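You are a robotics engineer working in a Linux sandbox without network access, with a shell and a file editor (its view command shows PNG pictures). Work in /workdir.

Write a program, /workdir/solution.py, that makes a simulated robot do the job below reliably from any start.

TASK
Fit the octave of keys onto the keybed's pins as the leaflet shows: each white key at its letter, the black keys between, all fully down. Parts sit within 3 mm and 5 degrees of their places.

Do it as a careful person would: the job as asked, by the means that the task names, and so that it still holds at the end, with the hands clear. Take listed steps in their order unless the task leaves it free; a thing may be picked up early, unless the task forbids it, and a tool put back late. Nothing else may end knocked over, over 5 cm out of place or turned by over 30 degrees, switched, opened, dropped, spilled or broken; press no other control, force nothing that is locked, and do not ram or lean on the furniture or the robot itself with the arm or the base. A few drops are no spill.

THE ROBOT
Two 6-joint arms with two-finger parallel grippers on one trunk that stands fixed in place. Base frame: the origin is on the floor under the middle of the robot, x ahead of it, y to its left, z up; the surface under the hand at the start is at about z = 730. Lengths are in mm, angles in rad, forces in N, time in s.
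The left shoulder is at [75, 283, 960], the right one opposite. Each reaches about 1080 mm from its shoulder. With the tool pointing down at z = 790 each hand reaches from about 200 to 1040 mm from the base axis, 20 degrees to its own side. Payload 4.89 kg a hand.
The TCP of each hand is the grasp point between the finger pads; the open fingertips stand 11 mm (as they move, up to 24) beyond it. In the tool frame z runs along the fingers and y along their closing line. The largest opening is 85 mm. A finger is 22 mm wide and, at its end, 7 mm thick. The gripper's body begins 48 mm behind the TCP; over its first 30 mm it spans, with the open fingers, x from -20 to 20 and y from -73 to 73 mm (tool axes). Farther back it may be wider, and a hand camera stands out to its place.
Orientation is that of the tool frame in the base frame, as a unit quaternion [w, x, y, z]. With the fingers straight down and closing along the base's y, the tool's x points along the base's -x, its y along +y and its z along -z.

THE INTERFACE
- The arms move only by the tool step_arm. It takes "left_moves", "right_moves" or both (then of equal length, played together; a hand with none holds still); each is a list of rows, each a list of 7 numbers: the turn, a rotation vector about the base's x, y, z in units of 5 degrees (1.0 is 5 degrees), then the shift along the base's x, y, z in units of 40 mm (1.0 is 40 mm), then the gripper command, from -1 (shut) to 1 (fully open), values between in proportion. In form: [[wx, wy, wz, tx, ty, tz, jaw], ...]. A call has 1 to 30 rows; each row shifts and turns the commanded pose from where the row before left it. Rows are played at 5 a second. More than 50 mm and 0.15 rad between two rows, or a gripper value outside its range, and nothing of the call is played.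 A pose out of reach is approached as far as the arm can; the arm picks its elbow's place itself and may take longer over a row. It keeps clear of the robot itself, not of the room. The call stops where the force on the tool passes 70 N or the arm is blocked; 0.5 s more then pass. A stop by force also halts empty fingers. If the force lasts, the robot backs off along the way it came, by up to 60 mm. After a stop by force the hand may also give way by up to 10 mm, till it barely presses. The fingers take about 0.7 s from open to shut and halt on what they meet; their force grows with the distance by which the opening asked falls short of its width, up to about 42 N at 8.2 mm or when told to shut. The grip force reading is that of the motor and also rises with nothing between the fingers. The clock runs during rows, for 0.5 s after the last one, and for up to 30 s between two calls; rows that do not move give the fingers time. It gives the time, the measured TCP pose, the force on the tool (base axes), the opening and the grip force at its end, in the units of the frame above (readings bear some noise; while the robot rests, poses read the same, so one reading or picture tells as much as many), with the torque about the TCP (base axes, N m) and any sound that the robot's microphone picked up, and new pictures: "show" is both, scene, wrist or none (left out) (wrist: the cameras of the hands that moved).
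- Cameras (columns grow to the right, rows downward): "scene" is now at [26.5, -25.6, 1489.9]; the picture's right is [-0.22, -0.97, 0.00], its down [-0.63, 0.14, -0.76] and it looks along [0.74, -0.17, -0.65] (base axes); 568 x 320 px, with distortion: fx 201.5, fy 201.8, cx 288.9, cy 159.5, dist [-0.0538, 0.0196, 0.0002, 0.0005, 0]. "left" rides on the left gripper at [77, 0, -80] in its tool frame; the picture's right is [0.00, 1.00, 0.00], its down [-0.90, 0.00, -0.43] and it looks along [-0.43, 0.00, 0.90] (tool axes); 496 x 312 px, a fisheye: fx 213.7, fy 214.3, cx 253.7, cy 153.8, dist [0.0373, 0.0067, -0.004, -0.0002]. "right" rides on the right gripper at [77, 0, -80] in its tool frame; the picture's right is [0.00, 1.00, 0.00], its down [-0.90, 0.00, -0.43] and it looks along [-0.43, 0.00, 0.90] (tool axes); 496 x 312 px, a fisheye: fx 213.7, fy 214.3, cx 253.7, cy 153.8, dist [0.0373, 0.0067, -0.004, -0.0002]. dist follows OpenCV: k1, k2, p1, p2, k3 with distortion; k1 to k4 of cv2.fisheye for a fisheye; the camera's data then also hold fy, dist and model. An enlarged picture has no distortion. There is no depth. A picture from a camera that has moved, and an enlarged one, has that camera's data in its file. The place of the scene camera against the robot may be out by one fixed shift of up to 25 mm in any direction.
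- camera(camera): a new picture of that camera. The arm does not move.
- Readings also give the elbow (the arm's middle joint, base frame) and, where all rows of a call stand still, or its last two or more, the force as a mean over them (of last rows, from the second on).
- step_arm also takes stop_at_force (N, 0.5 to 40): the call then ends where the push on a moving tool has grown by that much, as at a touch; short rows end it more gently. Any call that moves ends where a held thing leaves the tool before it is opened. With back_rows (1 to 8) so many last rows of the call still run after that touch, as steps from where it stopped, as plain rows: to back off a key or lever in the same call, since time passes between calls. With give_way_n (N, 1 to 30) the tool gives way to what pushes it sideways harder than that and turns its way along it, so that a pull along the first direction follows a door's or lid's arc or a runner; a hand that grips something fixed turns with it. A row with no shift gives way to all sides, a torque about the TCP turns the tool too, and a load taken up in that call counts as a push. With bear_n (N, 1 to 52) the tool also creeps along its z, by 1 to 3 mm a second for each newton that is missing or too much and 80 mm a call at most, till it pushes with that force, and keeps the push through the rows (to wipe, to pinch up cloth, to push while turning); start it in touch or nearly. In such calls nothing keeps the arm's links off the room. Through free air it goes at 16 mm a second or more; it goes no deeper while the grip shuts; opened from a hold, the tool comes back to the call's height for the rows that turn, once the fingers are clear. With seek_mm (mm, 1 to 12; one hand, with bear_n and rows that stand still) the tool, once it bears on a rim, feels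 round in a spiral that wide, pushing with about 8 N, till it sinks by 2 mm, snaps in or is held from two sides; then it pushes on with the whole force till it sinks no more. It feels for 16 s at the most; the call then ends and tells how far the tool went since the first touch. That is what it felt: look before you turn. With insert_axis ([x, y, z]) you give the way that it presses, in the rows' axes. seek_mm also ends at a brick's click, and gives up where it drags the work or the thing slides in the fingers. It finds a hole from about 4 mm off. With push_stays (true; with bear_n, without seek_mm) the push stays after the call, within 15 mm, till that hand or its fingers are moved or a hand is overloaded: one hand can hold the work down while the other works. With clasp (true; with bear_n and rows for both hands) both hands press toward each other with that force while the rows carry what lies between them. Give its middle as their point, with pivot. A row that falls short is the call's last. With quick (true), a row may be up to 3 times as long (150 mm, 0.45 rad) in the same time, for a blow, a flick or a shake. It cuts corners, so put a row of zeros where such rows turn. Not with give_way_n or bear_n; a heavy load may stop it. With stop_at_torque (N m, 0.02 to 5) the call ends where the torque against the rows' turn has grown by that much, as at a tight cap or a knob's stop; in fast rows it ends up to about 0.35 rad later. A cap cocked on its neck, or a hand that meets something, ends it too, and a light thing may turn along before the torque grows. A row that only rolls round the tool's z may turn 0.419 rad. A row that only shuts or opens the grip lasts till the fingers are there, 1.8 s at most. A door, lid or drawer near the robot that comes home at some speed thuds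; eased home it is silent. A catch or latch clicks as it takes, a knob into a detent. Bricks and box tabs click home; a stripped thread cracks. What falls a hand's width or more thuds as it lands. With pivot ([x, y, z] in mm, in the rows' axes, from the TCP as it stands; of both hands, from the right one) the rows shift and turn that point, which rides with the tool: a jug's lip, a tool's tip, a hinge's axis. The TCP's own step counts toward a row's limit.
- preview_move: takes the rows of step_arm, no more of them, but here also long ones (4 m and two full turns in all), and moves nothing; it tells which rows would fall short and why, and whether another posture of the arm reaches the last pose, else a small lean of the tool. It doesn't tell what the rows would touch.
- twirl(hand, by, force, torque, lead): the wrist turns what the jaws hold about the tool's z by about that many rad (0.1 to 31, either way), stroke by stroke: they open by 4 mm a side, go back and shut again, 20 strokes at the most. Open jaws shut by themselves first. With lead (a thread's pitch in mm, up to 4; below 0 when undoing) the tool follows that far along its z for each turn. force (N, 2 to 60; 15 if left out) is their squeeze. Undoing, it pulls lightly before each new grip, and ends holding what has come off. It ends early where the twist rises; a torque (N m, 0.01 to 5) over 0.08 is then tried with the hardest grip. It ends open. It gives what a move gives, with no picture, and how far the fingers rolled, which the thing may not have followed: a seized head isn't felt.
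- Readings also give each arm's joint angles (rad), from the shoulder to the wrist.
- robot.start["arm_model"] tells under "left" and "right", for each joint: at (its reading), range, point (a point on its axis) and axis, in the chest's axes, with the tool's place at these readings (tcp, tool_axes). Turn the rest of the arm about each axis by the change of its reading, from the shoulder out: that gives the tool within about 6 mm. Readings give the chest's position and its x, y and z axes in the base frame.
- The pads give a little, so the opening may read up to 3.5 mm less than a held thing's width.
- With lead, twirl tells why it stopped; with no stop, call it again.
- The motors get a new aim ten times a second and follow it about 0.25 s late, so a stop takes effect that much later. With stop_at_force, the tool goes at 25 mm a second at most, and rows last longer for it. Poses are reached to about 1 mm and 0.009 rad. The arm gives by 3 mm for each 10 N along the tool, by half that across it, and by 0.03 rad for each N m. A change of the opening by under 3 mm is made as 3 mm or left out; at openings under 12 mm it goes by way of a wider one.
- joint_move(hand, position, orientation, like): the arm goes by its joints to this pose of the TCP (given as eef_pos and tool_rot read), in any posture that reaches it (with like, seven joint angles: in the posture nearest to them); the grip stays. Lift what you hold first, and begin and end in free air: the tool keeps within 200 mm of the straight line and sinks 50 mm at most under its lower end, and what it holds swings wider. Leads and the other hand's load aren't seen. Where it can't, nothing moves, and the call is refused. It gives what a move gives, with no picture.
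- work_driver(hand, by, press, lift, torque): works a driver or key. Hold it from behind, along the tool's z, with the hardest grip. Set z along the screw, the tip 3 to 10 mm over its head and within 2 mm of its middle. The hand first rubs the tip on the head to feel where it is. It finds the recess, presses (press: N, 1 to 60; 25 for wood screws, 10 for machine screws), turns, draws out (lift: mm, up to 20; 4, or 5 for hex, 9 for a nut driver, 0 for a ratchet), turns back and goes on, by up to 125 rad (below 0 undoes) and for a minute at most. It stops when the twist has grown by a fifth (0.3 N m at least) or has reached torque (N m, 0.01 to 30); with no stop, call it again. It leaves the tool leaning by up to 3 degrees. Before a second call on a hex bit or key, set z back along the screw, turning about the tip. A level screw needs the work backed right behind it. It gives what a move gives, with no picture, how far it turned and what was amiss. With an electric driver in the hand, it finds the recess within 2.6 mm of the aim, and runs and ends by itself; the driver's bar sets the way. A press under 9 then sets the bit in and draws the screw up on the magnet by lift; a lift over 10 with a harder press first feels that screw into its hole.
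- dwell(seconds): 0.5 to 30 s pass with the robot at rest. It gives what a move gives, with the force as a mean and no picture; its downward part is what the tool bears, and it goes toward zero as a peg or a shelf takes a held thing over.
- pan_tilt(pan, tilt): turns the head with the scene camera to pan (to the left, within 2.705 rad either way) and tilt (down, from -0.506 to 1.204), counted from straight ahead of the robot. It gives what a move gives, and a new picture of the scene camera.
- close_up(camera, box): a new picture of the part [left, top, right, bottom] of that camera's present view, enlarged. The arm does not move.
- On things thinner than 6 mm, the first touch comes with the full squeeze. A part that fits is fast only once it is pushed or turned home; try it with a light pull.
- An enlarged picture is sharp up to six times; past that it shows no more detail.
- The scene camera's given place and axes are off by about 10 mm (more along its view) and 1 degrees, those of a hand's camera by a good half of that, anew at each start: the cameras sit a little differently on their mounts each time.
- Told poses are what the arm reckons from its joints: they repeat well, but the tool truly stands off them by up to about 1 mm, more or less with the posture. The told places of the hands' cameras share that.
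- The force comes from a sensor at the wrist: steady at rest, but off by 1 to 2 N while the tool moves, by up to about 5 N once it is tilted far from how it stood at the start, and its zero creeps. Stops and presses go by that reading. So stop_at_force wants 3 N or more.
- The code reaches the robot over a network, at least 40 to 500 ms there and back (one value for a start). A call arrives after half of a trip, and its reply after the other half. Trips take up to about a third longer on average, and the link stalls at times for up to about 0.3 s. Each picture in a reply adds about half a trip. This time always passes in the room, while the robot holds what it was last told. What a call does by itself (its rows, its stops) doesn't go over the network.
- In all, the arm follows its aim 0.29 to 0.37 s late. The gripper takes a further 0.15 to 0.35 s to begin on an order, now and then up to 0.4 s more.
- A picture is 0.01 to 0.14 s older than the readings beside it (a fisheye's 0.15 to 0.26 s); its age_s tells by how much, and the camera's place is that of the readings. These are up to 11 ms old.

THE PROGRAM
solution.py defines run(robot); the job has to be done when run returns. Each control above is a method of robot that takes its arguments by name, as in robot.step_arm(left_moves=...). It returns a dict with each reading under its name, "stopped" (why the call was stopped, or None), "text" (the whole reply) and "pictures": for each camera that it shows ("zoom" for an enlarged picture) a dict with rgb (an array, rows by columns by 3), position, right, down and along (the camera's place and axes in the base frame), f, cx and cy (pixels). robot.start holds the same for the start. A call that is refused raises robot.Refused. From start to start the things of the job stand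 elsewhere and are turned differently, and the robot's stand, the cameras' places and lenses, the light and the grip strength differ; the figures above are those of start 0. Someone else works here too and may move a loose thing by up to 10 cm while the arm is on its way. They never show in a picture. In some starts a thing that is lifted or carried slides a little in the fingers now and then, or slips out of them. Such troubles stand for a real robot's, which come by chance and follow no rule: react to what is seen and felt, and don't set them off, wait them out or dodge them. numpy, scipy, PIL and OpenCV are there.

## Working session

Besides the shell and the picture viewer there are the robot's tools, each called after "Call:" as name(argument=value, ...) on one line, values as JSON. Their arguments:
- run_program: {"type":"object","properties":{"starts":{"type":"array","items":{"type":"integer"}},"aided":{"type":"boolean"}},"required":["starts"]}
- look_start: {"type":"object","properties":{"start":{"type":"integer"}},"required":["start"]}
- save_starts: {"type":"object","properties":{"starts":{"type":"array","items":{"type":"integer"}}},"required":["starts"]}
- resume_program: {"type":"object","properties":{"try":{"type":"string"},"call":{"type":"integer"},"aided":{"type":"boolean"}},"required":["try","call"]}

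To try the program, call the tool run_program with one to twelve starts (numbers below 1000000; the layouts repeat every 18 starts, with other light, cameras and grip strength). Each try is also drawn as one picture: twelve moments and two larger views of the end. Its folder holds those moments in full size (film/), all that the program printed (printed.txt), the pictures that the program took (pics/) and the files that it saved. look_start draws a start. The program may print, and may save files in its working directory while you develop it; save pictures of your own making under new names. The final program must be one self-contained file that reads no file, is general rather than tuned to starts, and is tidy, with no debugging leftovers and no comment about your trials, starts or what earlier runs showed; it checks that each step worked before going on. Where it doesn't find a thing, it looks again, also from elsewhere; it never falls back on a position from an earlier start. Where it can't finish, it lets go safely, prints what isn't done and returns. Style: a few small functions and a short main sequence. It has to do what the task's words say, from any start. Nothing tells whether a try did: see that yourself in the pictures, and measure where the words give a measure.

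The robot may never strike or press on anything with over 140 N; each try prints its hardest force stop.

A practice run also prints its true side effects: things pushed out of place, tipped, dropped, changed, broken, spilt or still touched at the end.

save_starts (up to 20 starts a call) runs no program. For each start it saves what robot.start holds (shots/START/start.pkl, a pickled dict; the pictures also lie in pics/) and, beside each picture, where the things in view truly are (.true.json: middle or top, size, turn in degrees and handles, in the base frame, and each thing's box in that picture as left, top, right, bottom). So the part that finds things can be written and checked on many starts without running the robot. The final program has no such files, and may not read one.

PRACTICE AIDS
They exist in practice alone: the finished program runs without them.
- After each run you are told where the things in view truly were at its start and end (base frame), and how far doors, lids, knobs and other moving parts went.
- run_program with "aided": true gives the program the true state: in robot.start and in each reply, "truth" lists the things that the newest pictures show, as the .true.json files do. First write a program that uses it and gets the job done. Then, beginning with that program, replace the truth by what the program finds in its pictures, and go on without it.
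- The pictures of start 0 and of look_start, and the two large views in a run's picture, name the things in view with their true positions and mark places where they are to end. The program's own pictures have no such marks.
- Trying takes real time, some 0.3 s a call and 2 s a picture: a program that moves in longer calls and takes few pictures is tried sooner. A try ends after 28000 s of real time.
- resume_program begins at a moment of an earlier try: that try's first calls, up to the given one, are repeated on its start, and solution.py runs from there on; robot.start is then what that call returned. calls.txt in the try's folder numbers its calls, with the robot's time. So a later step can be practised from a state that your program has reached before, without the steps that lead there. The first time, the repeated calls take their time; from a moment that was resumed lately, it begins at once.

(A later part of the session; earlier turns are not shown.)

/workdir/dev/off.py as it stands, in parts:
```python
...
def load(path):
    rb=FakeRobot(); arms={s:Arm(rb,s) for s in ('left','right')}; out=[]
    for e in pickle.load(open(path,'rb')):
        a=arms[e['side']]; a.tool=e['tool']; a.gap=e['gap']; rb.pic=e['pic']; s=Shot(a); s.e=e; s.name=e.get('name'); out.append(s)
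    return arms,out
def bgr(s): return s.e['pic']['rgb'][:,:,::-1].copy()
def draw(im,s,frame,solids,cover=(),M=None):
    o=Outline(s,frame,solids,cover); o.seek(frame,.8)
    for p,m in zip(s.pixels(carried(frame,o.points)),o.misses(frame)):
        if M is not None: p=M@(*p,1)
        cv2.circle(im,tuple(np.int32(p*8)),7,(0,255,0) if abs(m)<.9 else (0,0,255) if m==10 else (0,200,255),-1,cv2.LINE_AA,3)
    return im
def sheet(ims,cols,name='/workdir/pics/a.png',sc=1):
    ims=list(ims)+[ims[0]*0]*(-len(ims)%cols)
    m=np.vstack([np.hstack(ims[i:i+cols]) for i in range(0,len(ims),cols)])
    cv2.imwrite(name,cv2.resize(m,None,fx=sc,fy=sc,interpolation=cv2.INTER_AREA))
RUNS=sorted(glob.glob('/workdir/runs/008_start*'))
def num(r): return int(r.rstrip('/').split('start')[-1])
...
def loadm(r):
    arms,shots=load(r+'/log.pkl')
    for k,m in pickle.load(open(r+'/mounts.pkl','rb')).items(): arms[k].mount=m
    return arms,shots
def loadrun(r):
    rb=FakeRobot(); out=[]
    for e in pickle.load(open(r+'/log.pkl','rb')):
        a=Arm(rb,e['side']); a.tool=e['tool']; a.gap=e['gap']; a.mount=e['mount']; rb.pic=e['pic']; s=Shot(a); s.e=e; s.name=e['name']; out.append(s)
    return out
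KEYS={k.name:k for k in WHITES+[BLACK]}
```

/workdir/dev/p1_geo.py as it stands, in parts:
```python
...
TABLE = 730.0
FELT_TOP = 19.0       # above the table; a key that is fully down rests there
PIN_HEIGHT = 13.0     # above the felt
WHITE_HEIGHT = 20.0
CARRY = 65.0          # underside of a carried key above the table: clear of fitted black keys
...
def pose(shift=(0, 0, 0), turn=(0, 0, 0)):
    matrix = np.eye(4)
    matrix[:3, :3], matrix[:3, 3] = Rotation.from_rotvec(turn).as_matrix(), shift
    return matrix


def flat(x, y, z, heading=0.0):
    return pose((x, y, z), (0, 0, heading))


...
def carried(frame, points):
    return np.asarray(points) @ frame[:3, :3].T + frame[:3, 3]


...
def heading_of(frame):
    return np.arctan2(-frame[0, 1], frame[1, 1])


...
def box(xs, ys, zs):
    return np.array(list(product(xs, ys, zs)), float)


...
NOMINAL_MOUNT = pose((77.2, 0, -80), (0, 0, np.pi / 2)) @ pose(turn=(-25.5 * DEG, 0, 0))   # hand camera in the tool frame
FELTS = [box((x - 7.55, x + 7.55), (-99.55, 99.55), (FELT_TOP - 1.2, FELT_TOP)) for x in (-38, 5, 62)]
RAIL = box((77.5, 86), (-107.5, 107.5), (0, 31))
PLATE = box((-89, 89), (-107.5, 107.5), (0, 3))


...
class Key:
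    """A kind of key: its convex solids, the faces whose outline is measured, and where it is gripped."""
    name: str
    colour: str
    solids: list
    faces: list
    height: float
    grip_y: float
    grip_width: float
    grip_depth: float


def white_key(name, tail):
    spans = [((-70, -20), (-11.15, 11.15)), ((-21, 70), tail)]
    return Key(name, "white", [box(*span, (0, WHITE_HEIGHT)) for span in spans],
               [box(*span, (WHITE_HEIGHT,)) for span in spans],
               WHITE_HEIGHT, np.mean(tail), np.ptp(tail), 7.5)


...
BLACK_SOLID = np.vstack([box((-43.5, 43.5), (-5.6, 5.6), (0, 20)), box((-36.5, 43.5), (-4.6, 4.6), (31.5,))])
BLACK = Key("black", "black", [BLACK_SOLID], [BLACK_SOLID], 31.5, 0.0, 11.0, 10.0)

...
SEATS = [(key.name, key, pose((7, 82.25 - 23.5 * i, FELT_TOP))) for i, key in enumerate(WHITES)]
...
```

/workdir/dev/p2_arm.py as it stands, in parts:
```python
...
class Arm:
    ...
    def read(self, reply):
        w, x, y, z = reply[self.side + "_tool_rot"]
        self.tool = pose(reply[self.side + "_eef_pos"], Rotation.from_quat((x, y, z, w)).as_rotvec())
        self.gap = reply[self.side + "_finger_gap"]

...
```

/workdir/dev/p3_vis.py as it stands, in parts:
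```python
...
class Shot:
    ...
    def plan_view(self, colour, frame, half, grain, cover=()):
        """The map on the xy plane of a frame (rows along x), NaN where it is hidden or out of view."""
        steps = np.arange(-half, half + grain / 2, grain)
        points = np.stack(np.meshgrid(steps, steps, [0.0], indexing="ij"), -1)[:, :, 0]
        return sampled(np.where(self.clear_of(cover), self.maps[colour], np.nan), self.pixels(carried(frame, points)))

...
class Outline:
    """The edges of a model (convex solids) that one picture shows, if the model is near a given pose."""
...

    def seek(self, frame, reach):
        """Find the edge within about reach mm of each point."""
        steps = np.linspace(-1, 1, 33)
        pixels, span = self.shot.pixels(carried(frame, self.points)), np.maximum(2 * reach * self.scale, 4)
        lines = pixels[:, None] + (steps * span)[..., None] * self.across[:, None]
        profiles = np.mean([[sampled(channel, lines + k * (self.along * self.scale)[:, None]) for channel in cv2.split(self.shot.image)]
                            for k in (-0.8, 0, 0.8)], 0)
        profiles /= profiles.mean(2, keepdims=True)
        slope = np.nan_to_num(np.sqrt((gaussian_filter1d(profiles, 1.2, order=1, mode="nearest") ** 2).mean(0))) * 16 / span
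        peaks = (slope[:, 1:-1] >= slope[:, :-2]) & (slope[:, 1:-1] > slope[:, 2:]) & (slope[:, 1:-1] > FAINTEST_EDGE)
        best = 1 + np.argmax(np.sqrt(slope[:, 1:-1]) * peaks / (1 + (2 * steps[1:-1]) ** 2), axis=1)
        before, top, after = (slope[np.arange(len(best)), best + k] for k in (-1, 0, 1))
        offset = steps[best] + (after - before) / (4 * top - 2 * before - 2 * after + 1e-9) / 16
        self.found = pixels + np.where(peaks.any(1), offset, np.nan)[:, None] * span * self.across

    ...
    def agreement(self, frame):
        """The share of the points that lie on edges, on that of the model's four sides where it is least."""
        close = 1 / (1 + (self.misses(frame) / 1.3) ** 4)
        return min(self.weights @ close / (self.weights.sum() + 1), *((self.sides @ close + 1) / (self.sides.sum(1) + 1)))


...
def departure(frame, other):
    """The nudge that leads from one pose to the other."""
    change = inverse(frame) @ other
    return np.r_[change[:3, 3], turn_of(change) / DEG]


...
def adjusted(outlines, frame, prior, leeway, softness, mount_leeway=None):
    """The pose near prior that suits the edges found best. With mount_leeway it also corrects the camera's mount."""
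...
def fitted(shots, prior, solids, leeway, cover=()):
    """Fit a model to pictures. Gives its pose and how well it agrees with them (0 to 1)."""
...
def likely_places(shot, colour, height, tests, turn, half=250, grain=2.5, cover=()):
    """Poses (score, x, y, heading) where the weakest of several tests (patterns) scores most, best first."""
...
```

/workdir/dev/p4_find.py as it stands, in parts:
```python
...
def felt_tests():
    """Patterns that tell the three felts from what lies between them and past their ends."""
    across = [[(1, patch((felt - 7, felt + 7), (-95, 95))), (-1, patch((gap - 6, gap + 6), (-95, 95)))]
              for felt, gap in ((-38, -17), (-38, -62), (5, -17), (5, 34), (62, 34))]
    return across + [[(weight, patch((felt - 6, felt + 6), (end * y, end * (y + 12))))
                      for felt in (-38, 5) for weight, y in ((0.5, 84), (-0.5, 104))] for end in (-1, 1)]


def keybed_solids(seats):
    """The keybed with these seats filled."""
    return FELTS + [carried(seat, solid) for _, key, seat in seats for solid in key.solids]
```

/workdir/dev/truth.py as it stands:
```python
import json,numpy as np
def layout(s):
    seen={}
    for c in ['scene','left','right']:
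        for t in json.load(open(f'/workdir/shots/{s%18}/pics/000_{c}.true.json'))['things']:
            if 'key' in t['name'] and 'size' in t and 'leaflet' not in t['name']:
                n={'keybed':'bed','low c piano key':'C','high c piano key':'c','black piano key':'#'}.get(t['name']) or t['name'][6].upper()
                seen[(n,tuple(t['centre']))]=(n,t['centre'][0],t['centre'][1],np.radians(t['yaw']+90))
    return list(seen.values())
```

View /workdir/pics/a.png

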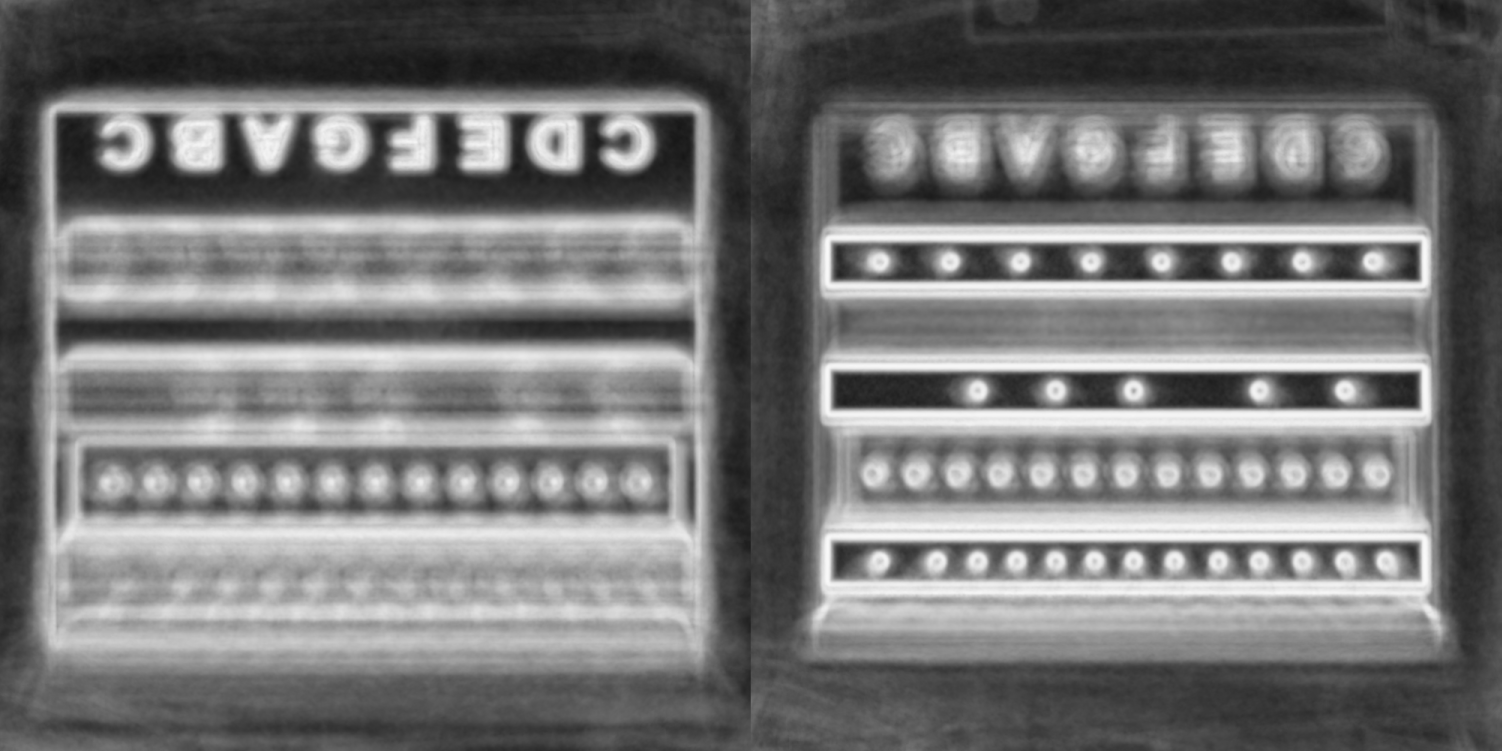

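```bash
cd /workdir; export OMP_NUM_THREADS=1; cat > dev/t15.py <<'E'
exec(open('/workdir/dev/off.py').read())
D=[]
for r in RUNS:
    arms,shots=loadm(r); b=[l for l in layout(num(r)) if l[0]=='bed'][0]
    for s in shots:
        if s.name!='cal': continue
        f,q=fitted([s],flat(b[1],b[2],TABLE,b[3]),FELTS,(2,2,.5,.1,.1,.7),[carried(flat(b[1],b[2],TABLE,b[3]),RAIL)])
        if q>.6: D.append((s,f))
t=np.arange(-125,125.1,.25)
for z in (1,2,3,4,5,6,7,8,10,17.8,31):
    ms=[]
    for s,f in D:
        g=np.gradient(s.image,axis=(0,1)); s.maps['e']=np.sqrt(((g[0]**2+g[1]**2)/s.image**2).mean(2)); ms.append(s.plan_view('e',f@pose((0,0,z)),125,.25))
    m=np.nanmean(ms,0); out=[]
    for name,prof in (('x',np.nanmean(m[:,(abs(t)<103)&(abs(t)>95)],1)),('y',np.nanmean(m[(t>-85)&(t<-55)],0))) if z<15 else (('x',np.nanmean(m[:,(abs(t)<90)],1)),('y',np.nanmean(m[(t>-43)&(t<-33)] if z<20 else m[(t>79)&(t<84)],0))):
        out+=[(name,float(t[i]),round(float(prof[i]),3)) for i in range(1,len(t)-1) if prof[i]>prof[i-1] and prof[i]>=prof[i+1] and prof[i]>.025 and (abs(t[i])>(85 if z<15 or name=='y' else 0))]
    print(z,out)
E
python3 dev/t15.py 2>&1 | grep -v -e Warn -e nanmean
```

```text
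1 [('x', -90.25, 0.07), ('x', -88.25, 0.052), ('x', 91.0, 0.087), ('x', 113.75, 0.059), ('y', -108.5, 0.063), ('y', -88.25, 0.082), ('y', 87.5, 0.099), ('y', 89.5, 0.099), ('y', 108.0, 0.062), ('y', 110.0, 0.05), ('y', 111.0, 0.049)]
2 [('x', -90.0, 0.072), ('x', 85.75, 0.067), ('x', 86.75, 0.067), ('x', 90.25, 0.092), ('x', 93.75, 0.07), ('x', 112.75, 0.059), ('x', 124.75, 0.029), ('y', -108.5, 0.071), ('y', -88.0, 0.085), ('y', 87.25, 0.103), ('y', 89.25, 0.102), ('y', 107.75, 0.066)]
3 [('x', -89.0, 0.077), ('x', 89.5, 0.092), ('x', 93.5, 0.069), ('x', 111.5, 0.058), ('x', 122.25, 0.03), ('y', -108.0, 0.082), ('y', -87.75, 0.088), ('y', 87.25, 0.107), ('y', 89.0, 0.104), ('y', 107.5, 0.073)]
4 [('x', -88.75, 0.09), ('x', 88.75, 0.093), ('x', 93.0, 0.07), ('x', 110.5, 0.058), ('x', 121.5, 0.031), ('y', -107.75, 0.094), ('y', -87.5, 0.09), ('y', 87.0, 0.111), ('y', 88.5, 0.105), ('y', 107.25, 0.082)]
5 [('x', -88.75, 0.1), ('x', 88.0, 0.089), ('x', 92.25, 0.071), ('x', 109.0, 0.057), ('x', 120.75, 0.031), ('y', -107.25, 0.105), ('y', -87.0, 0.093), ('y', 86.75, 0.115), ('y', 107.0, 0.093)]
6 [('x', -88.5, 0.104), ('x', 86.75, 0.086), ('x', 91.75, 0.072), ('x', 107.5, 0.056), ('x', 119.75, 0.031), ('x', 122.0, 0.031), ('x', 122.5, 0.031), ('y', -107.0, 0.116), ('y', -86.5, 0.095), ('y', 86.5, 0.12), ('y', 106.75, 0.103)]
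7 [('x', -88.5, 0.101), ('x', 86.75, 0.08), ('x', 91.0, 0.073), ('x', 106.0, 0.057), ('x', 119.5, 0.032), ('y', -106.75, 0.118), ('y', -86.0, 0.096), ('y', 86.25, 0.124), ('y', 88.25, 0.099), ('y', 106.5, 0.11)]
8 [('x', -91.0, 0.029), ('x', -88.25, 0.092), ('x', 87.25, 0.076), ('x', 89.75, 0.074), ('x', 90.5, 0.073), ('x', 105.0, 0.059), ('x', 118.5, 0.032), ('y', -106.25, 0.115), ('y', -85.75, 0.096), ('y', 85.75, 0.125), ('y', 88.25, 0.1), ('y', 106.0, 0.111)]
10 [('x', -123.75, 0.029), ('x', -91.0, 0.027), ('x', -87.5, 0.07), ('x', 87.0, 0.076), ('x', 89.25, 0.076), ('x', 102.5, 0.06), ('x', 114.0, 0.03), ('x', 116.25, 0.031), ('x', 124.25, 0.046), ('y', -105.25, 0.095), ('y', -85.25, 0.094), ('y', 87.5, 0.092), ('y', 105.25, 0.094)]
17.8 [('x', -90.0, 0.059), ('x', -85.75, 0.075), ('x', -84.0, 0.075), ('x', -78.0, 0.115), ('x', -73.75, 0.124), ('x', -72.0, 0.12), ('x', -69.25, 0.102), ('x', -53.75, 0.046), ('x', -48.75, 0.12), ('x', -45.75, 0.201), ('x', -37.5, 0.058), ('x', -30.0, 0.162), ('x', -27.0, 0.157), ('x', -12.0, 0.059), ('x', -6.25, 0.15), ('x', -2.75, 0.186), ('x', 6.25, 0.042), ('x', 13.0, 0.151), ('x', 15.75, 0.166), ('x', 18.5, 0.13), ('x', 31.0, 0.098), ('x', 38.75, 0.052), ('x', 44.75, 0.077), ('x', 50.5, 0.201), ('x', 54.0, 0.209), ('x', 62.75, 0.078), ('x', 70.0, 0.121), ('x', 72.75, 0.248), ('x', 77.0, 0.075), ('x', 79.25, 0.077), ('x', 85.0, 0.089), ('x', 93.0, 0.063), ('x', 110.25, 0.027), ('x', 117.25, 0.026), ('x', 124.5, 0.026), ('y', -103.75, 0.055), ('y', -100.0, 0.174), ('y', 100.0, 0.172), ('y', 103.5, 0.063)]
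31 [('x', -124.75, 0.027), ('x', -92.0, 0.042), ('x', -85.5, 0.054), ('x', -80.75, 0.067), ('x', -77.25, 0.089), ('x', -75.5, 0.097), ('x', -72.5, 0.08), ('x', -69.0, 0.082), ('x', -66.25, 0.075), ('x', -61.25, 0.055), ('x', -58.5, 0.062), ('x', -54.5, 0.055), ('x', -51.0, 0.056), ('x', -46.5, 0.063), ('x', -44.5, 0.081), ('x', -42.75, 0.072), ('x', -36.75, 0.085), ('x', -34.5, 0.072), ('x', -31.75, 0.056), ('x', -29.5, 0.07), ('x', -23.75, 0.075), ('x', -20.5, 0.09), ('x', -15.0, 0.093), ('x', -11.5, 0.084), ('x', -9.25, 0.069), ('x', -8.0, 0.066), ('x', -5.0, 0.071), ('x', -3.0, 0.067), ('x', -0.5, 0.053), ('x', 5.75, 0.08), ('x', 12.75, 0.098), ('x', 15.75, 0.097), ('x', 18.75, 0.087), ('x', 21.25, 0.083), ('x', 27.0, 0.094), ('x', 36.75, 0.079), ('x', 42.25, 0.109), ('x', 45.75, 0.117), ('x', 47.5, 0.118), ('x', 54.25, 0.067), ('x', 56.75, 0.078), ('x', 58.5, 0.079), ('x', 61.75, 0.104), ('x', 63.0, 0.107), ('x', 65.75, 0.121), ('x', 70.75, 0.071), ('x', 77.75, 0.197), ('x', 86.0, 0.056), ('x', 90.25, 0.027), ('x', 91.0, 0.026), ('x', 92.5, 0.026), ('x', 120.75, 0.026), ('x', 124.0, 0.027), ('y', -124.25, 0.029), ('y', -121.25, 0.038), ('y', -117.0, 0.029), ('y', -116.5, 0.029), ('y', -113.75, 0.03), ('y', -113.25, 0.029), ('y', -108.0, 0.027), ('y', -100.75, 0.052), ('y', 100.5, 0.043), ('y', 101.25, 0.045), ('y', 103.75, 0.027), ('y', 114.75, 0.053)]
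```

```bash
cd /workdir; export OMP_NUM_THREADS=1; cat > dev/t16.py <<'E'
exec(open('/workdir/dev/off.py').read())
PL=box((-88.5,87),(-106.6,106.6),(0,7)); BE=[box((x-10.8,x+10.8),(-103.5,103.5),(7,17.8)) for x in (-38,5,62)]; RA=box((77.7,86),(-103.5,103.5),(7,31))
IN_HAND=(3,.5,1,.2,.7,.4); ims=[]
for r in sys.argv[1:]:
  print(r); ref=None
  for i,s in enumerate(loadrun(r)):
    e=s.e
    if s.name!='seat': continue
    k=KEYS[e['key']]; ref=e['bed0'] if ref is None else ref
    h,q=fitted([s],e['prior'],k.solids,IN_HAND); held=[carried(h,x) for x in k.solids]
    keys=keybed_solids(SEATS[:e['filled']])[3:]; out=[]
    for mod,cov in ((FELTS,[RA]),(FELTS+[PL],BE+[RA]),(FELTS+[PL]+BE,[RA]),(FELTS+[PL]+BE+[RA],[])):
        cov=held+[carried(ref,c-(0,0,.7)) for c in cov]
        b,qb=fitted([s],ref,mod+keys,(2,2,.5,.1,.1,.7),cov); d=departure(ref,b); out.append('%5.1f %5.1f %5.2f q%.2f'%(d[0],d[1],d[5],qb))
    print(s.arm.side[0],k.name[:5].ljust(5),' | '.join(out))
    if len(ims)<6 and e['filled'] in (0,1): ims.append(draw(bgr(s),s,b,mod+keys,cov))
sheet(ims,3)
E
python3 dev/t16.py runs/010_start{0,1,2,3,5} runs/009_start0
```

```text
runs/010_start0
l C       0.7  -0.2 -0.36 q0.83 |   0.2   0.3 -0.27 q0.87 |   0.1   0.2 -0.38 q0.58 |   0.1   0.2 -0.38 q0.47
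l D       0.9  -0.2 -0.24 q0.76 |   0.6  -0.0 -0.24 q0.88 |   0.4   0.2 -0.43 q0.62 |   0.5   0.3 -0.42 q0.49
l E       0.9  -0.6 -0.25 q0.89 |   0.8  -0.6 -0.33 q0.93 |   0.5  -0.7 -0.54 q0.76 |   0.5  -0.5 -0.52 q0.70
r F       0.5  -0.1 -0.03 q0.93 |   0.5  -0.2 -0.06 q0.95 |   0.4  -0.2 -0.13 q0.82 |   0.4  -0.2 -0.13 q0.79
l G       1.4  -0.0 -0.39 q0.89 |   1.2  -0.2 -0.39 q0.92 |   1.1  -0.1 -0.46 q0.90 |   1.1  -0.1 -0.46 q0.90
runs/010_start1
l C      -0.2   1.1  0.03 q0.88 |  -0.1  -0.9  0.19 q0.83 |  -0.4  -0.9  0.05 q0.65 |  -0.4  -0.9  0.07 q0.65
l D      -0.4  -0.8 -0.04 q0.75 |  -0.5  -0.9  0.06 q0.83 |  -0.7  -0.8 -0.10 q0.58 |  -0.7  -0.8 -0.10 q0.52
runs/010_start2
l C       0.9  -2.0  0.02 q0.81 |   0.4  -1.0 -0.04 q0.83 |   0.3  -0.8  0.09 q0.38 |   0.3  -0.8  0.12 q0.33
runs/010_start3
r C       0.3   0.1 -0.02 q0.73 |   0.3   0.0  0.06 q0.92 |   0.1  -0.3 -0.10 q0.55 |   0.1  -0.3 -0.08 q0.45
runs/010_start5
l C       1.0   0.2  0.55 q0.81 |   0.8   0.9  0.42 q0.87 |   0.5   0.8  0.30 q0.54 |   0.6   2.9  0.37 q0.57
l D       1.2   0.7  0.60 q0.78 |   1.1   0.9  0.57 q0.93 |   0.8   0.9  0.39 q0.71 |   0.8   0.9  0.39 q0.76
l E       0.8   0.5  0.62 q0.86 |   0.8   0.5  0.62 q0.93 |   0.5   0.4  0.45 q0.79 |   0.5   0.4  0.44 q0.79
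r F       0.3  -0.3  0.02 q0.91 |   0.3  -0.3  0.12 q0.92 |  -0.0  -0.3 -0.12 q0.80 |  -0.0  -0.3 -0.12 q0.81
l G       0.6   0.3  0.62 q0.93 |   0.8   0.6  0.60 q0.94 |   0.7   0.6  0.51 q0.88 |   0.7   0.6  0.51 q0.88
r A       0.6  -0.0  0.09 q0.91 |   0.6  -0.2  0.04 q0.93 |   0.5  -0.1 -0.05 q0.91 |   0.5  -0.1 -0.05 q0.91
r B       0.8  -0.0  0.00 q0.91 |   0.8  -0.2  0.02 q0.93 |   0.8  -0.2 -0.02 q0.91 |   0.8  -0.2 -0.02 q0.91
l C (hi   0.4   0.5  0.36 q0.90 |   0.8   0.6  0.46 q0.89 |   0.6   0.6  0.43 q0.87 |   0.6   0.5  0.40 q0.85
l black   0.9   1.0  0.53 q0.94 |   0.8   1.0  0.51 q0.95 |   0.8   1.1  0.51 q0.92 |   0.8   1.1  0.50 q0.83
l black   1.2   0.6  0.92 q0.94 |   1.2   0.7  0.90 q0.94 |   1.2   0.6  0.88 q0.93 |   1.2   0.6  0.87 q0.85
l black   0.9   0.9  0.53 q0.95 |   0.9   0.9  0.51 q0.95 |   0.9   0.9  0.49 q0.95 |   0.8   0.9  0.49 q0.94
r black   0.5  -0.2  0.00 q0.87 |   0.5  -0.2 -0.01 q0.88 |   0.5  -0.2 -0.01 q0.88 |   0.5  -0.2 -0.01 q0.87
r black  -0.0  -0.1  0.01 q0.86 |   0.2  -0.1  0.08 q0.88 |   0.2  -0.1  0.05 q0.86 |   0.2  -0.1  0.05 q0.84
r black   0.0   0.2 -0.13 q0.82 |   0.2   0.2 -0.09 q0.88 |   0.2   0.2 -0.11 q0.85 |   0.2   0.2 -0.11 q0.85
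runs/009_start0
l C       0.6  -0.7 -0.44 q0.85 |   0.1   0.4 -0.44 q0.87 |   0.1   0.5 -0.44 q0.40 |   0.0   0.5 -0.44 q0.41
l D       0.6   0.2 -0.27 q0.86 |   0.5   0.1 -0.33 q0.92 |   0.5   0.4 -0.32 q0.41 |   0.5   0.4 -0.32 q0.39
l E       0.3  -0.0 -0.27 q0.87 |   0.4  -0.0 -0.33 q0.91 |   0.4   0.1 -0.44 q0.70 |   0.4   0.2 -0.44 q0.63
r F       0.6  -0.1 -0.04 q0.86 |   0.6  -0.1 -0.04 q0.88 |   0.4  -0.1 -0.17 q0.81 |   0.4  -0.1 -0.18 q0.78
l G       1.1  -0.1 -0.45 q0.89 |   1.0  -0.1 -0.43 q0.93 |   0.9  -0.1 -0.49 q0.91 |   0.9  -0.1 -0.48 q0.90
r A       0.3  -0.4 -0.09 q0.84 |   0.2  -0.4 -0.05 q0.88 |   0.2  -0.3 -0.10 q0.86 |   0.2  -0.3 -0.10 q0.86
l B       1.5   0.1 -0.57 q0.86 |   1.2  -0.1 -0.54 q0.86 |   1.2  -0.2 -0.58 q0.87 |   1.2  -0.2 -0.56 q0.87
l B       1.1   0.1 -0.52 q0.85 |   0.9  -0.1 -0.46 q0.86 |   0.9  -0.2 -0.51 q0.86 |   0.9  -0.1 -0.48 q0.87
l B       1.2   0.2 -0.57 q0.92 |   1.1   0.1 -0.54 q0.92 |   1.0   0.0 -0.56 q0.91 |   1.0   0.0 -0.54 q0.91
l C (hi   1.2   0.2 -0.59 q0.94 |   1.0  -0.1 -0.56 q0.95 |   1.0  -0.1 -0.56 q0.91 |   1.0  -0.1 -0.55 q0.92
l C (hi   1.5   0.3 -0.59 q0.95 |   1.3   0.0 -0.53 q0.96 |   1.3   0.0 -0.53 q0.90 |   1.3   0.0 -0.50 q0.90
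l C (hi   1.7   0.4 -0.60 q0.92 |   1.4   0.1 -0.56 q0.91 |   1.4   0.1 -0.56 q0.95 |   1.4   0.1 -0.55 q0.94
```

```bash
cd /workdir; export OMP_NUM_THREADS=1; python3 - <<'E'
import re
p='dev/p1_geo.py'; s=open(p).read()
s=s.replace('''RAIL = box((77.5, 86), (-107.5, 107.5), (0, 31))
PLATE = box((-89, 89), (-107.5, 107.5), (0, 3))
''','''PLATE = box((-88.5, 87), (-106.6, 106.6), (0, 7))
RAILS = [box((x - 10.8, x + 10.8), (-103.5, 103.5), (7, 17)) for x in (-38, 5, 62)] + [box((77.7, 86), (-103.5, 103.5), (7, 31))]
PINS = [box((x - 2, x + 2), (-85, 85), (FELT_TOP, FELT_TOP + 13)) for x in (-38, 5, 62)]   # row by row
''')
s=s.replace('PIN_HEIGHT = 13.0     # above the felt\n','')
s=s.replace('''its convex solids, the faces whose outline is measured, and where it is gripped''','''its convex solids and where it is gripped''').replace('    faces: list\n','')
s=s.replace('''    spans = [((-70, -20), (-11.15, 11.15)), ((-21, 70), tail)]
    return Key(name, "white", [box(*span, (0, WHITE_HEIGHT)) for span in spans],
               [box(*span, (WHITE_HEIGHT,)) for span in spans],
               WHITE_HEIGHT, np.mean(tail), np.ptp(tail), 7.5)
''','''    solids = [box((-70, -20), (-11.15, 11.15), (0, WHITE_HEIGHT)), box((-21, 70), tail, (0, WHITE_HEIGHT))]
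    return Key(name, "white", solids, WHITE_HEIGHT, np.mean(tail), np.ptp(tail), 7.5)
''')
s=s.replace('[BLACK_SOLID], [BLACK_SOLID], 31.5','[BLACK_SOLID], 31.5')
open(p,'w').write(s)
E
cat > dev/t17.py <<'E'
exec(open('/workdir/dev/off.py').read())
def bedfit(shots,prior,leeway):
    return fitted(shots,prior,FELTS+[PLATE],leeway,[carried(prior,s) for s in RAILS])
ims=[]
for r in RUNS[int(sys.argv[1])::2]:
    arms,shots=load(r+'/log.pkl'); L=layout(num(r)); bed=[l for l in L if l[0]=='bed'][0]; old=pickle.load(open(r+'/mounts.pkl','rb')); true=flat(*bed[1:3],TABLE,bed[3])
    pl=likely_places(shots[0],'red',TABLE+FELT_TOP,felt_tests(),360,grain=3.5)
    print(num(r),np.array([p[0] for p in pl[:3]]),'without',np.array([max([p[0] for p in likely_places(s,'red',TABLE+FELT_TOP,felt_tests(),360,grain=3.5) if np.hypot(p[1]-bed[1],p[2]-bed[2])>150]+[0]) for s in shots if s.name=='survey' and s.arm.side=='left'][::2]))
    for side in arms:
        t=time.time()
        cal=[s for s in shots if s.name=='cal' and s.arm.side==side]
        outs=[];qs=[];sc=[]
        for s in cal:
            score,x,y,h=likely_places(s,'red',TABLE+FELT_TOP,felt_tests(),360,half=180,grain=3)[0]; sc.append(score)
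            f,q=bedfit([s],flat(x,y,TABLE,h),(5,5,12,1,1,2)); f,q=bedfit([s],f,(3,3,6,1,1,1)); qs.append(q)
            o=Outline(s,f,FELTS+[PLATE],[carried(f,c) for c in RAILS]); o.seek(f,.8); outs.append(o)
        f=prior=flat(*f[:2,3],TABLE,heading_of(f))
        for soft in (30,3,1):
            f=adjusted(outs,f,prior,(30,30,.3,.1,.1,10),soft,(10,10,15,1,1,1))
        m=departure(NOMINAL_MOUNT,arms[side].mount)
        print('   ',side[0],np.array(sc),np.array(qs),departure(true,f)[[0,1,5]],'mount',m,'vs old',departure(old[side],arms[side].mount),np.array([o.agreement(f) for o in outs]),round(time.time()-t,1))
E
python3 dev/t17.py 0 > /tmp/a.txt & python3 dev/t17.py 1 > /tmp/b.txt; wait; cat /tmp/a.txt /tmp/b.txt
```

```text
19 [0.44 0.2  0.1 ] without [0.08 0.05 0.03]
    l [0.49 0.49 0.47 0.5 ] [0.97 0.3  0.89 0.72] [-0.38  0.27  0.23] mount [-6.16 -0.91 -4.91  0.19  0.19 -0.51] vs old [ 0.02 -0.51  0.34 -0.09  0.03 -0.2 ] [0.97 0.35 0.86 0.77] 4.5
    r [0.53 0.52 0.51 0.51] [0.96 0.58 0.97 0.88] [-0.29  0.09 -0.01] mount [-4.07  2.24  6.32 -0.34  0.24 -0.01] vs old [-0.13 -1.13  0.28 -0.2   0.07 -0.15] [0.96 0.51 0.97 0.89] 4.3
21 [0.46 0.25 0.11] without [0.03 0.02 0.03]
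    l [0.49 0.48 0.52 0.48] [0.92 0.62 0.94 0.86] [ 0.06 -0.28 -0.17] mount [ 3.78 -1.72 -4.16 -0.1   0.11 -0.5 ] vs old [-0.17 -0.62 -0.42 -0.18  0.05 -0.07] [0.96 0.56 0.92 0.89] 4.3
    r [0.5  0.52 0.54 0.5 ] [0.69 0.61 0.94 0.68] [-0.53 -0.07  0.61] mount [ 2.79  2.36  3.78 -0.54  0.69 -0.09] vs old [ 0.05 -0.46  0.45 -0.03  0.08 -0.41] [0.7  0.61 0.97 0.83] 4.3
24 [0.4  0.26 0.11] without [0.02 0.02 0.03]
    l [0.39 0.41 0.37 0.43] [0.88 0.6  0.82 0.97] [-0.24  0.39  0.39] mount [  0.86  -1.83 -13.01   0.33   0.03  -0.77] vs old [ 0.57 -0.18  0.32  0.03 -0.08 -0.19] [0.92 0.6  0.79 0.59] 4.2
    r [0.37 0.42 0.39 0.35] [0.94 0.7  0.86 0.9 ] [ 0.1  -0.31  0.15] mount [ 2.45  3.08 -9.42 -0.53  0.43  0.52] vs old [ 0.09 -0.24 -0.42 -0.06 -0.05  0.17] [0.97 0.69 0.83 0.89] 4.1
26 [0.38 0.18 0.15] without [0.02 0.05 0.02]
    l [0.39 0.42 0.39 0.45] [0.8  0.47 0.59 0.77] [ 0.66 -0.93 -0.93] mount [ 7.63  0.59 -9.23  0.29  0.23  0.94] vs old [ 0.69 -1.06  0.9  -0.15 -0.26  0.46] [0.8  0.29 0.59 0.63] 4.3
    r [0.43 0.47 0.44 0.42] [0.96 0.68 0.97 0.68] [-0.08 -0.68  0.3 ] mount [-3.72  0.01  8.23  0.6   0.59  0.16] vs old [-0.14 -0.13 -0.2  -0.03  0.05 -0.16] [0.95 0.64 0.96 0.74] 4.2
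30 [0.4  0.23 0.12] without [0.06 0.02 0.03]
    l [0.45 0.44 0.48 0.46] [0.75 0.71 0.89 0.87] [ 0.59  0.57 -0.03] mount [ 2.37 -1.44  1.17 -0.67  0.61 -0.12] vs old [ 0.11  0.12  0.    0.03 -0.02 -0.09] [0.81 0.68 0.89 0.89] 4.3
    r [0.43 0.45 0.28 0.45] [0.84 0.56 0.79 0.82] [ 0.29  1.1  -0.32] mount [-8.35 -0.05  7.06 -0.13 -0.41  0.23] vs old [ 0.36  0.35 -0.39  0.04 -0.1  -0.09] [0.91 0.77 0.92 0.83] 4.5
34 [0.42 0.2  0.11] without [0.03 0.01 0.02]
    l [0.45 0.46 0.46 0.45] [0.91 0.46 0.79 0.84] [ 0.36 -0.77 -0.03] mount [ 0.97 -3.61 -9.25  0.02 -0.02 -0.5 ] vs old [ 0.18 -0.2   0.24 -0.02 -0.03 -0.11] [0.91 0.3  0.79 0.78] 4.4
    r [0.52 0.5  0.51 0.47] [0.93 0.69 0.93 0.79] [-0.15 -0.49  0.03] mount [-3.7  -0.92  5.42 -0.33  0.25 -0.12] vs old [ 0.08 -1.43  0.58 -0.25 -0.03  0.05] [0.95 0.7  0.95 0.81] 4.3
20 [0.39 0.21 0.12] without [0.05 0.02 0.02]
    l [0.41 0.43 0.43 0.4 ] [0.94 0.2  0.8  0.78] [-0.57 -0.01  0.36] mount [ 4.29  0.88 -6.46 -0.08 -0.39 -0.41] vs old [-0.58 -1.49  0.65 -0.27  0.27 -0.73] [0.94 0.3  0.78 0.72] 4.5
    r [0.5  0.47 0.46 0.48] [0.92 0.7  0.96 0.79] [ 0.65 -0.01  0.16] mount [-3.68 -2.94 -0.36  0.45  0.2   0.22] vs old [-0.29 -0.69  0.31 -0.11  0.03  0.19] [0.97 0.7  0.96 0.86] 4.3
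22 [0.46 0.18 0.12] without [0.06 0.01 0.03]
    l [0.52 0.52 0.52 0.51] [0.94 0.63 0.96 0.75] [ 0.19 -0.32  0.66] mount [-5.59  3.48  4.01 -0.43 -0.23 -0.33] vs old [ 0.1   0.14  0.66  0.11 -0.01 -0.05] [0.95 0.51 0.95 0.78] 4.2
    r [0.49 0.5  0.49 0.51] [0.81 0.65 0.91 0.79] [ 1.19 -1.37  0.31] mount [ 1.15  3.44  7.86 -0.52  0.09  0.17] vs old [-0.7  -0.22  0.02 -0.25  0.05  0.41] [0.81 0.64 0.9  0.79] 4.4
25 [0.47 0.2  0.13] without [0.02 0.02 0.02]
    l [0.47 0.51 0.48 0.48] [0.96 0.58 0.91 0.77] [-0.6  -0.74  0.28] mount [ 1.21  6.16  7.05 -0.1  -0.68  0.65] vs old [ 0.26 -0.53  0.3  -0.07 -0.09  0.17] [0.97 0.56 0.95 0.76] 4.3
    r [0.3  0.39 0.32 0.34] [0.89 0.71 0.97 0.75] [0.36 0.07 0.01] mount [ 2.68  1.15 16.75  0.11 -0.01  1.02] vs old [ 0.01  0.04 -0.03  0.04 -0.02 -0.1 ] [0.94 0.75 0.94 0.81] 4.2
29 [0.32 0.14 0.11] without [0.03 0.02 0.02]
    l [0.16 0.28 0.16 0.18] [0.9  0.7  0.96 0.68] [ 0.2  -0.07 -0.53] mount [ 2.09 -3.68 23.55 -0.1  -0.59 -0.2 ] vs old [-0.06 -0.33  0.61  0.02 -0.01  0.03] [0.89 0.71 0.95 0.72] 4.2
    r [0.44 0.46 0.44 0.39] [0.86 0.56 0.89 0.81] [ 0.65 -0.16  0.22] mount [-6.63  0.86 -5.78 -0.38  0.05 -0.61] vs old [-0.58  0.18 -0.27  0.03  0.19 -0.11] [0.85 0.57 0.91 0.92] 4.2
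31 [0.43 0.19 0.11] without [0.03 0.02 0.03]
    l [0.51 0.49 0.48 0.49] [0.85 0.58 0.67 0.71] [0.58 0.47 0.36] mount [ 0.64  3.32  1.73 -0.59 -0.08  0.09] vs old [ 0.32 -1.41  0.97 -0.21 -0.1   0.01] [0.85 0.25 0.63 0.53] 4.3
    r [0.43 0.46 0.43 0.45] [0.85 0.55 0.85 0.75] [0.3  0.16 0.77] mount [ 2.01  0.28 -7.43 -0.28 -0.39  0.05] vs old [ 0.05 -0.66  0.45 -0.1  -0.   -0.07] [0.8  0.61 0.85 0.64] 4.4
35 [0.4  0.28 0.12] without [0.04 0.02 0.02]
    l [0.41 0.47 0.44 0.46] [0.85 0.75 0.93 0.92] [-0.42 -0.44  0.77] mount [ 2.71 -2.18 -4.72 -0.63  0.06 -0.24] vs old [ 0.09 -0.64  0.39 -0.02  0.07 -0.46] [0.79 0.75 0.92 0.95] 4.4
    r [0.45 0.44 0.41 0.45] [0.84 0.69 0.79 0.69] [-0.22 -0.35  0.24] mount [-4.86 -0.74  8.13 -0.71  0.95  0.49] vs old [ 0.02  0.52 -0.62  0.08 -0.04  0.16] [0.92 0.69 0.9  0.93] 4.3
```

```bash
cd /workdir; export OMP_NUM_THREADS=1; python3 - <<'E'
p='dev/p3_vis.py'; s=open(p).read()
s=s.replace('''    def seek(self, frame, reach):
        """Find the edge within about reach mm of each point."""
        steps = np.linspace(-1, 1, 33)
''','''    def seek(self, frame, reach, colour=None):
        """Find the edge within about reach mm of each point, in the whole picture or in one colour's map."""
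        channels = [np.exp(self.shot.maps[colour])] if colour else cv2.split(self.shot.image)
        steps = np.linspace(-1, 1, 33)
''').replace('for channel in cv2.split(self.shot.image)]','for channel in channels]')
open(p,'w').write(s)
E
cat > dev/t17.py <<'E'
exec(open('/workdir/dev/off.py').read())
def felts_in(shot):
    score,x,y,h=likely_places(shot,'red',TABLE+FELT_TOP,felt_tests(),360,half=180,grain=3)[0]
    bed=flat(x,y,TABLE,h)
    for reach in (4,3,2,1,1):
        o=Outline(shot,bed,FELTS,[carried(bed,c) for c in RAILS]); o.seek(bed,reach,'red')
        bed=adjusted([o],bed,bed,(10,10,20,2,2,5),reach)
    return bed,o
for r in RUNS[int(sys.argv[1])::2]:
    arms,shots=load(r+'/log.pkl'); L=layout(num(r)); bed=[l for l in L if l[0]=='bed'][0]; old=pickle.load(open(r+'/mounts.pkl','rb')); true=flat(*bed[1:3],TABLE,bed[3])
    for side in arms:
        t=time.time()
        cal=[s for s in shots if s.name=='cal' and s.arm.side==side]
        beds,outs=zip(*map(felts_in,cal)); qs=[o.agreement(b) for o,b in zip(outs,beds)]; f=beds[-1]
        f=prior=flat(*f[:2,3],TABLE,heading_of(f))
        for soft in (30,3,1):
            f=adjusted(outs,f,prior,(30,30,.3,.1,.1,10),soft,(10,10,15,1,1,1))
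        m=departure(NOMINAL_MOUNT,arms[side].mount)
        print(num(r),side[0],np.array(qs),departure(true,f)[[0,1,5]],'vs old',departure(old[side],arms[side].mount),np.array([o.agreement(f) for o in outs]),round(time.time()-t,1))
E
python3 dev/t17.py 0 > /tmp/a.txt & python3 dev/t17.py 1 > /tmp/b.txt; wait; cat /tmp/a.txt /tmp/b.txt
```

```text
19 l [0.99 0.85 0.99 0.93] [-0.24  0.36  0.24] vs old [-0.42 -0.69 -0.39 -0.2   0.14 -0.22] [0.99 0.88 0.98 0.93] 3.8
19 r [0.99 0.93 0.99 0.97] [-0.21  0.18 -0.18] vs old [-0.09 -0.99 -0.11 -0.23  0.04 -0.03] [0.99 0.94 0.99 0.96] 3.7
21 l [0.99 0.97 0.99 0.99] [ 0.01 -0.31 -0.22] vs old [-0.24  0.28 -0.75 -0.01  0.07  0.01] [0.99 0.96 0.99 0.99] 3.9
21 r [0.99 0.84 0.99 0.97] [-0.52 -0.13  0.1 ] vs old [ 0.39 -0.31 -0.28 -0.1  -0.11  0.03] [0.99 0.85 0.99 0.97] 3.8
24 l [0.15 0.95 0.96 0.96] [-0.41 -0.    0.25] vs old [ 0.   -0.48 -0.38 -0.14 -0.03 -0.02] [0.08 0.96 0.96 0.18] 3.8
24 r [0.99 0.99 0.99 0.97] [-0.01 -0.36  0.43] vs old [-0.1  -0.1  -0.58 -0.06  0.04 -0.1 ] [0.99 0.99 0.99 0.18] 4.0
26 l [0.99 0.68 0.79 0.89] [ 0.71 -0.95 -0.33] vs old [-0.54 -1.79 -0.1  -0.4   0.12 -0.06] [0.98 0.68 0.08 0.87] 4.2
26 r [0.47 0.97 0.99 0.97] [-0.05 -0.67  0.28] vs old [ 0.09 -0.59 -0.39 -0.17  0.01 -0.15] [0.08 0.97 0.99 0.95] 4.1
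30 l [0.99 0.82 0.99 0.96] [ 0.64  0.52 -0.09] vs old [-0.16  0.04 -0.75 -0.08  0.05 -0.02] [0.99 0.85 0.98 0.97] 4.0
30 r [0.92 0.85 0.98 0.99] [ 0.37  0.91 -0.38] vs old [ 0.16  0.08 -0.71 -0.08 -0.04 -0.05] [0.92 0.87 0.98 0.99] 3.9
34 l [0.99 0.8  0.94 0.92] [ 0.38 -0.7  -0.08] vs old [-0.43 -0.64 -0.52 -0.19  0.1   0.01] [0.99 0.85 0.94 0.91] 4.0
34 r [0.99 0.93 0.98 0.93] [-0.19 -0.41  0.02] vs old [ 0.06 -1.19  0.32 -0.21 -0.03  0.06] [0.99 0.92 0.98 0.93] 4.0
20 l [0.99 0.71 0.73 0.88] [-0.53  0.16  0.28] vs old [-1.17 -1.71 -0.44 -0.39  0.38 -0.61] [0.98 0.63 0.08 0.92] 3.8
20 r [0.99 0.95 0.99 0.96] [0.68 0.01 0.26] vs old [-0.05 -0.68 -0.11 -0.16  0.01  0.05] [0.99 0.97 0.98 0.96] 3.8
22 l [0.99 0.96 0.99 0.93] [ 0.16 -0.29  0.66] vs old [-0.24 -0.76  0.07 -0.15  0.07 -0.06] [0.99 0.95 0.99 0.93] 3.9
22 r [0.98 0.71 0.96 0.95] [ 1.28 -1.27  0.21] vs old [-0.62 -0.   -0.55 -0.25  0.03  0.47] [0.96 0.5  0.95 0.94] 3.8
25 l [0.99 0.94 0.99 0.97] [-0.62 -0.68  0.24] vs old [-0.18 -1.   -0.03 -0.21 -0.    0.22] [0.99 0.95 0.99 0.97] 3.9
25 r [0.99 0.98 0.34 0.96] [0.31 0.12 0.05] vs old [ 0.17 -0.49 -0.2  -0.13 -0.03 -0.17] [0.99 0.97 0.12 0.96] 4.0
29 l [0.32 0.41 0.15 0.31] [-1.21 -4.35  2.45] vs old [ 0.5   6.01 -7.65  1.33  0.51 -2.97] [0.08 0.2  0.14 0.1 ] 4.0
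29 r [0.97 0.98 0.99 0.49] [ 0.63  0.02 -0.28] vs old [ 0.44  0.46 -1.13 -0.01 -0.14  0.26] [0.98 0.97 0.99 0.1 ] 4.0
31 l [0.98 0.56 0.96 0.81] [0.66 0.49 0.68] vs old [-0.41 -2.07 -0.11 -0.48  0.15 -0.24] [0.98 0.53 0.95 0.82] 4.0
31 r [0.61 0.68 0.77 0.9 ] [0.33 0.2  0.45] vs old [ 0.11 -1.38 -0.14 -0.33 -0.06  0.19] [0.08 0.64 0.08 0.9 ] 4.0
35 l [0.99 0.99 0.99 0.97] [-0.53 -0.29  0.31] vs old [ 0.32 -0.62  0.1  -0.09 -0.06 -0.01] [0.99 0.99 0.99 0.97] 4.1
35 r [0.96 0.95 0.98 0.98] [-0.25 -0.18  0.22] vs old [-0.05  0.4  -1.22 -0.05 -0.01  0.14] [0.96 0.97 0.98 0.95] 4.2
```

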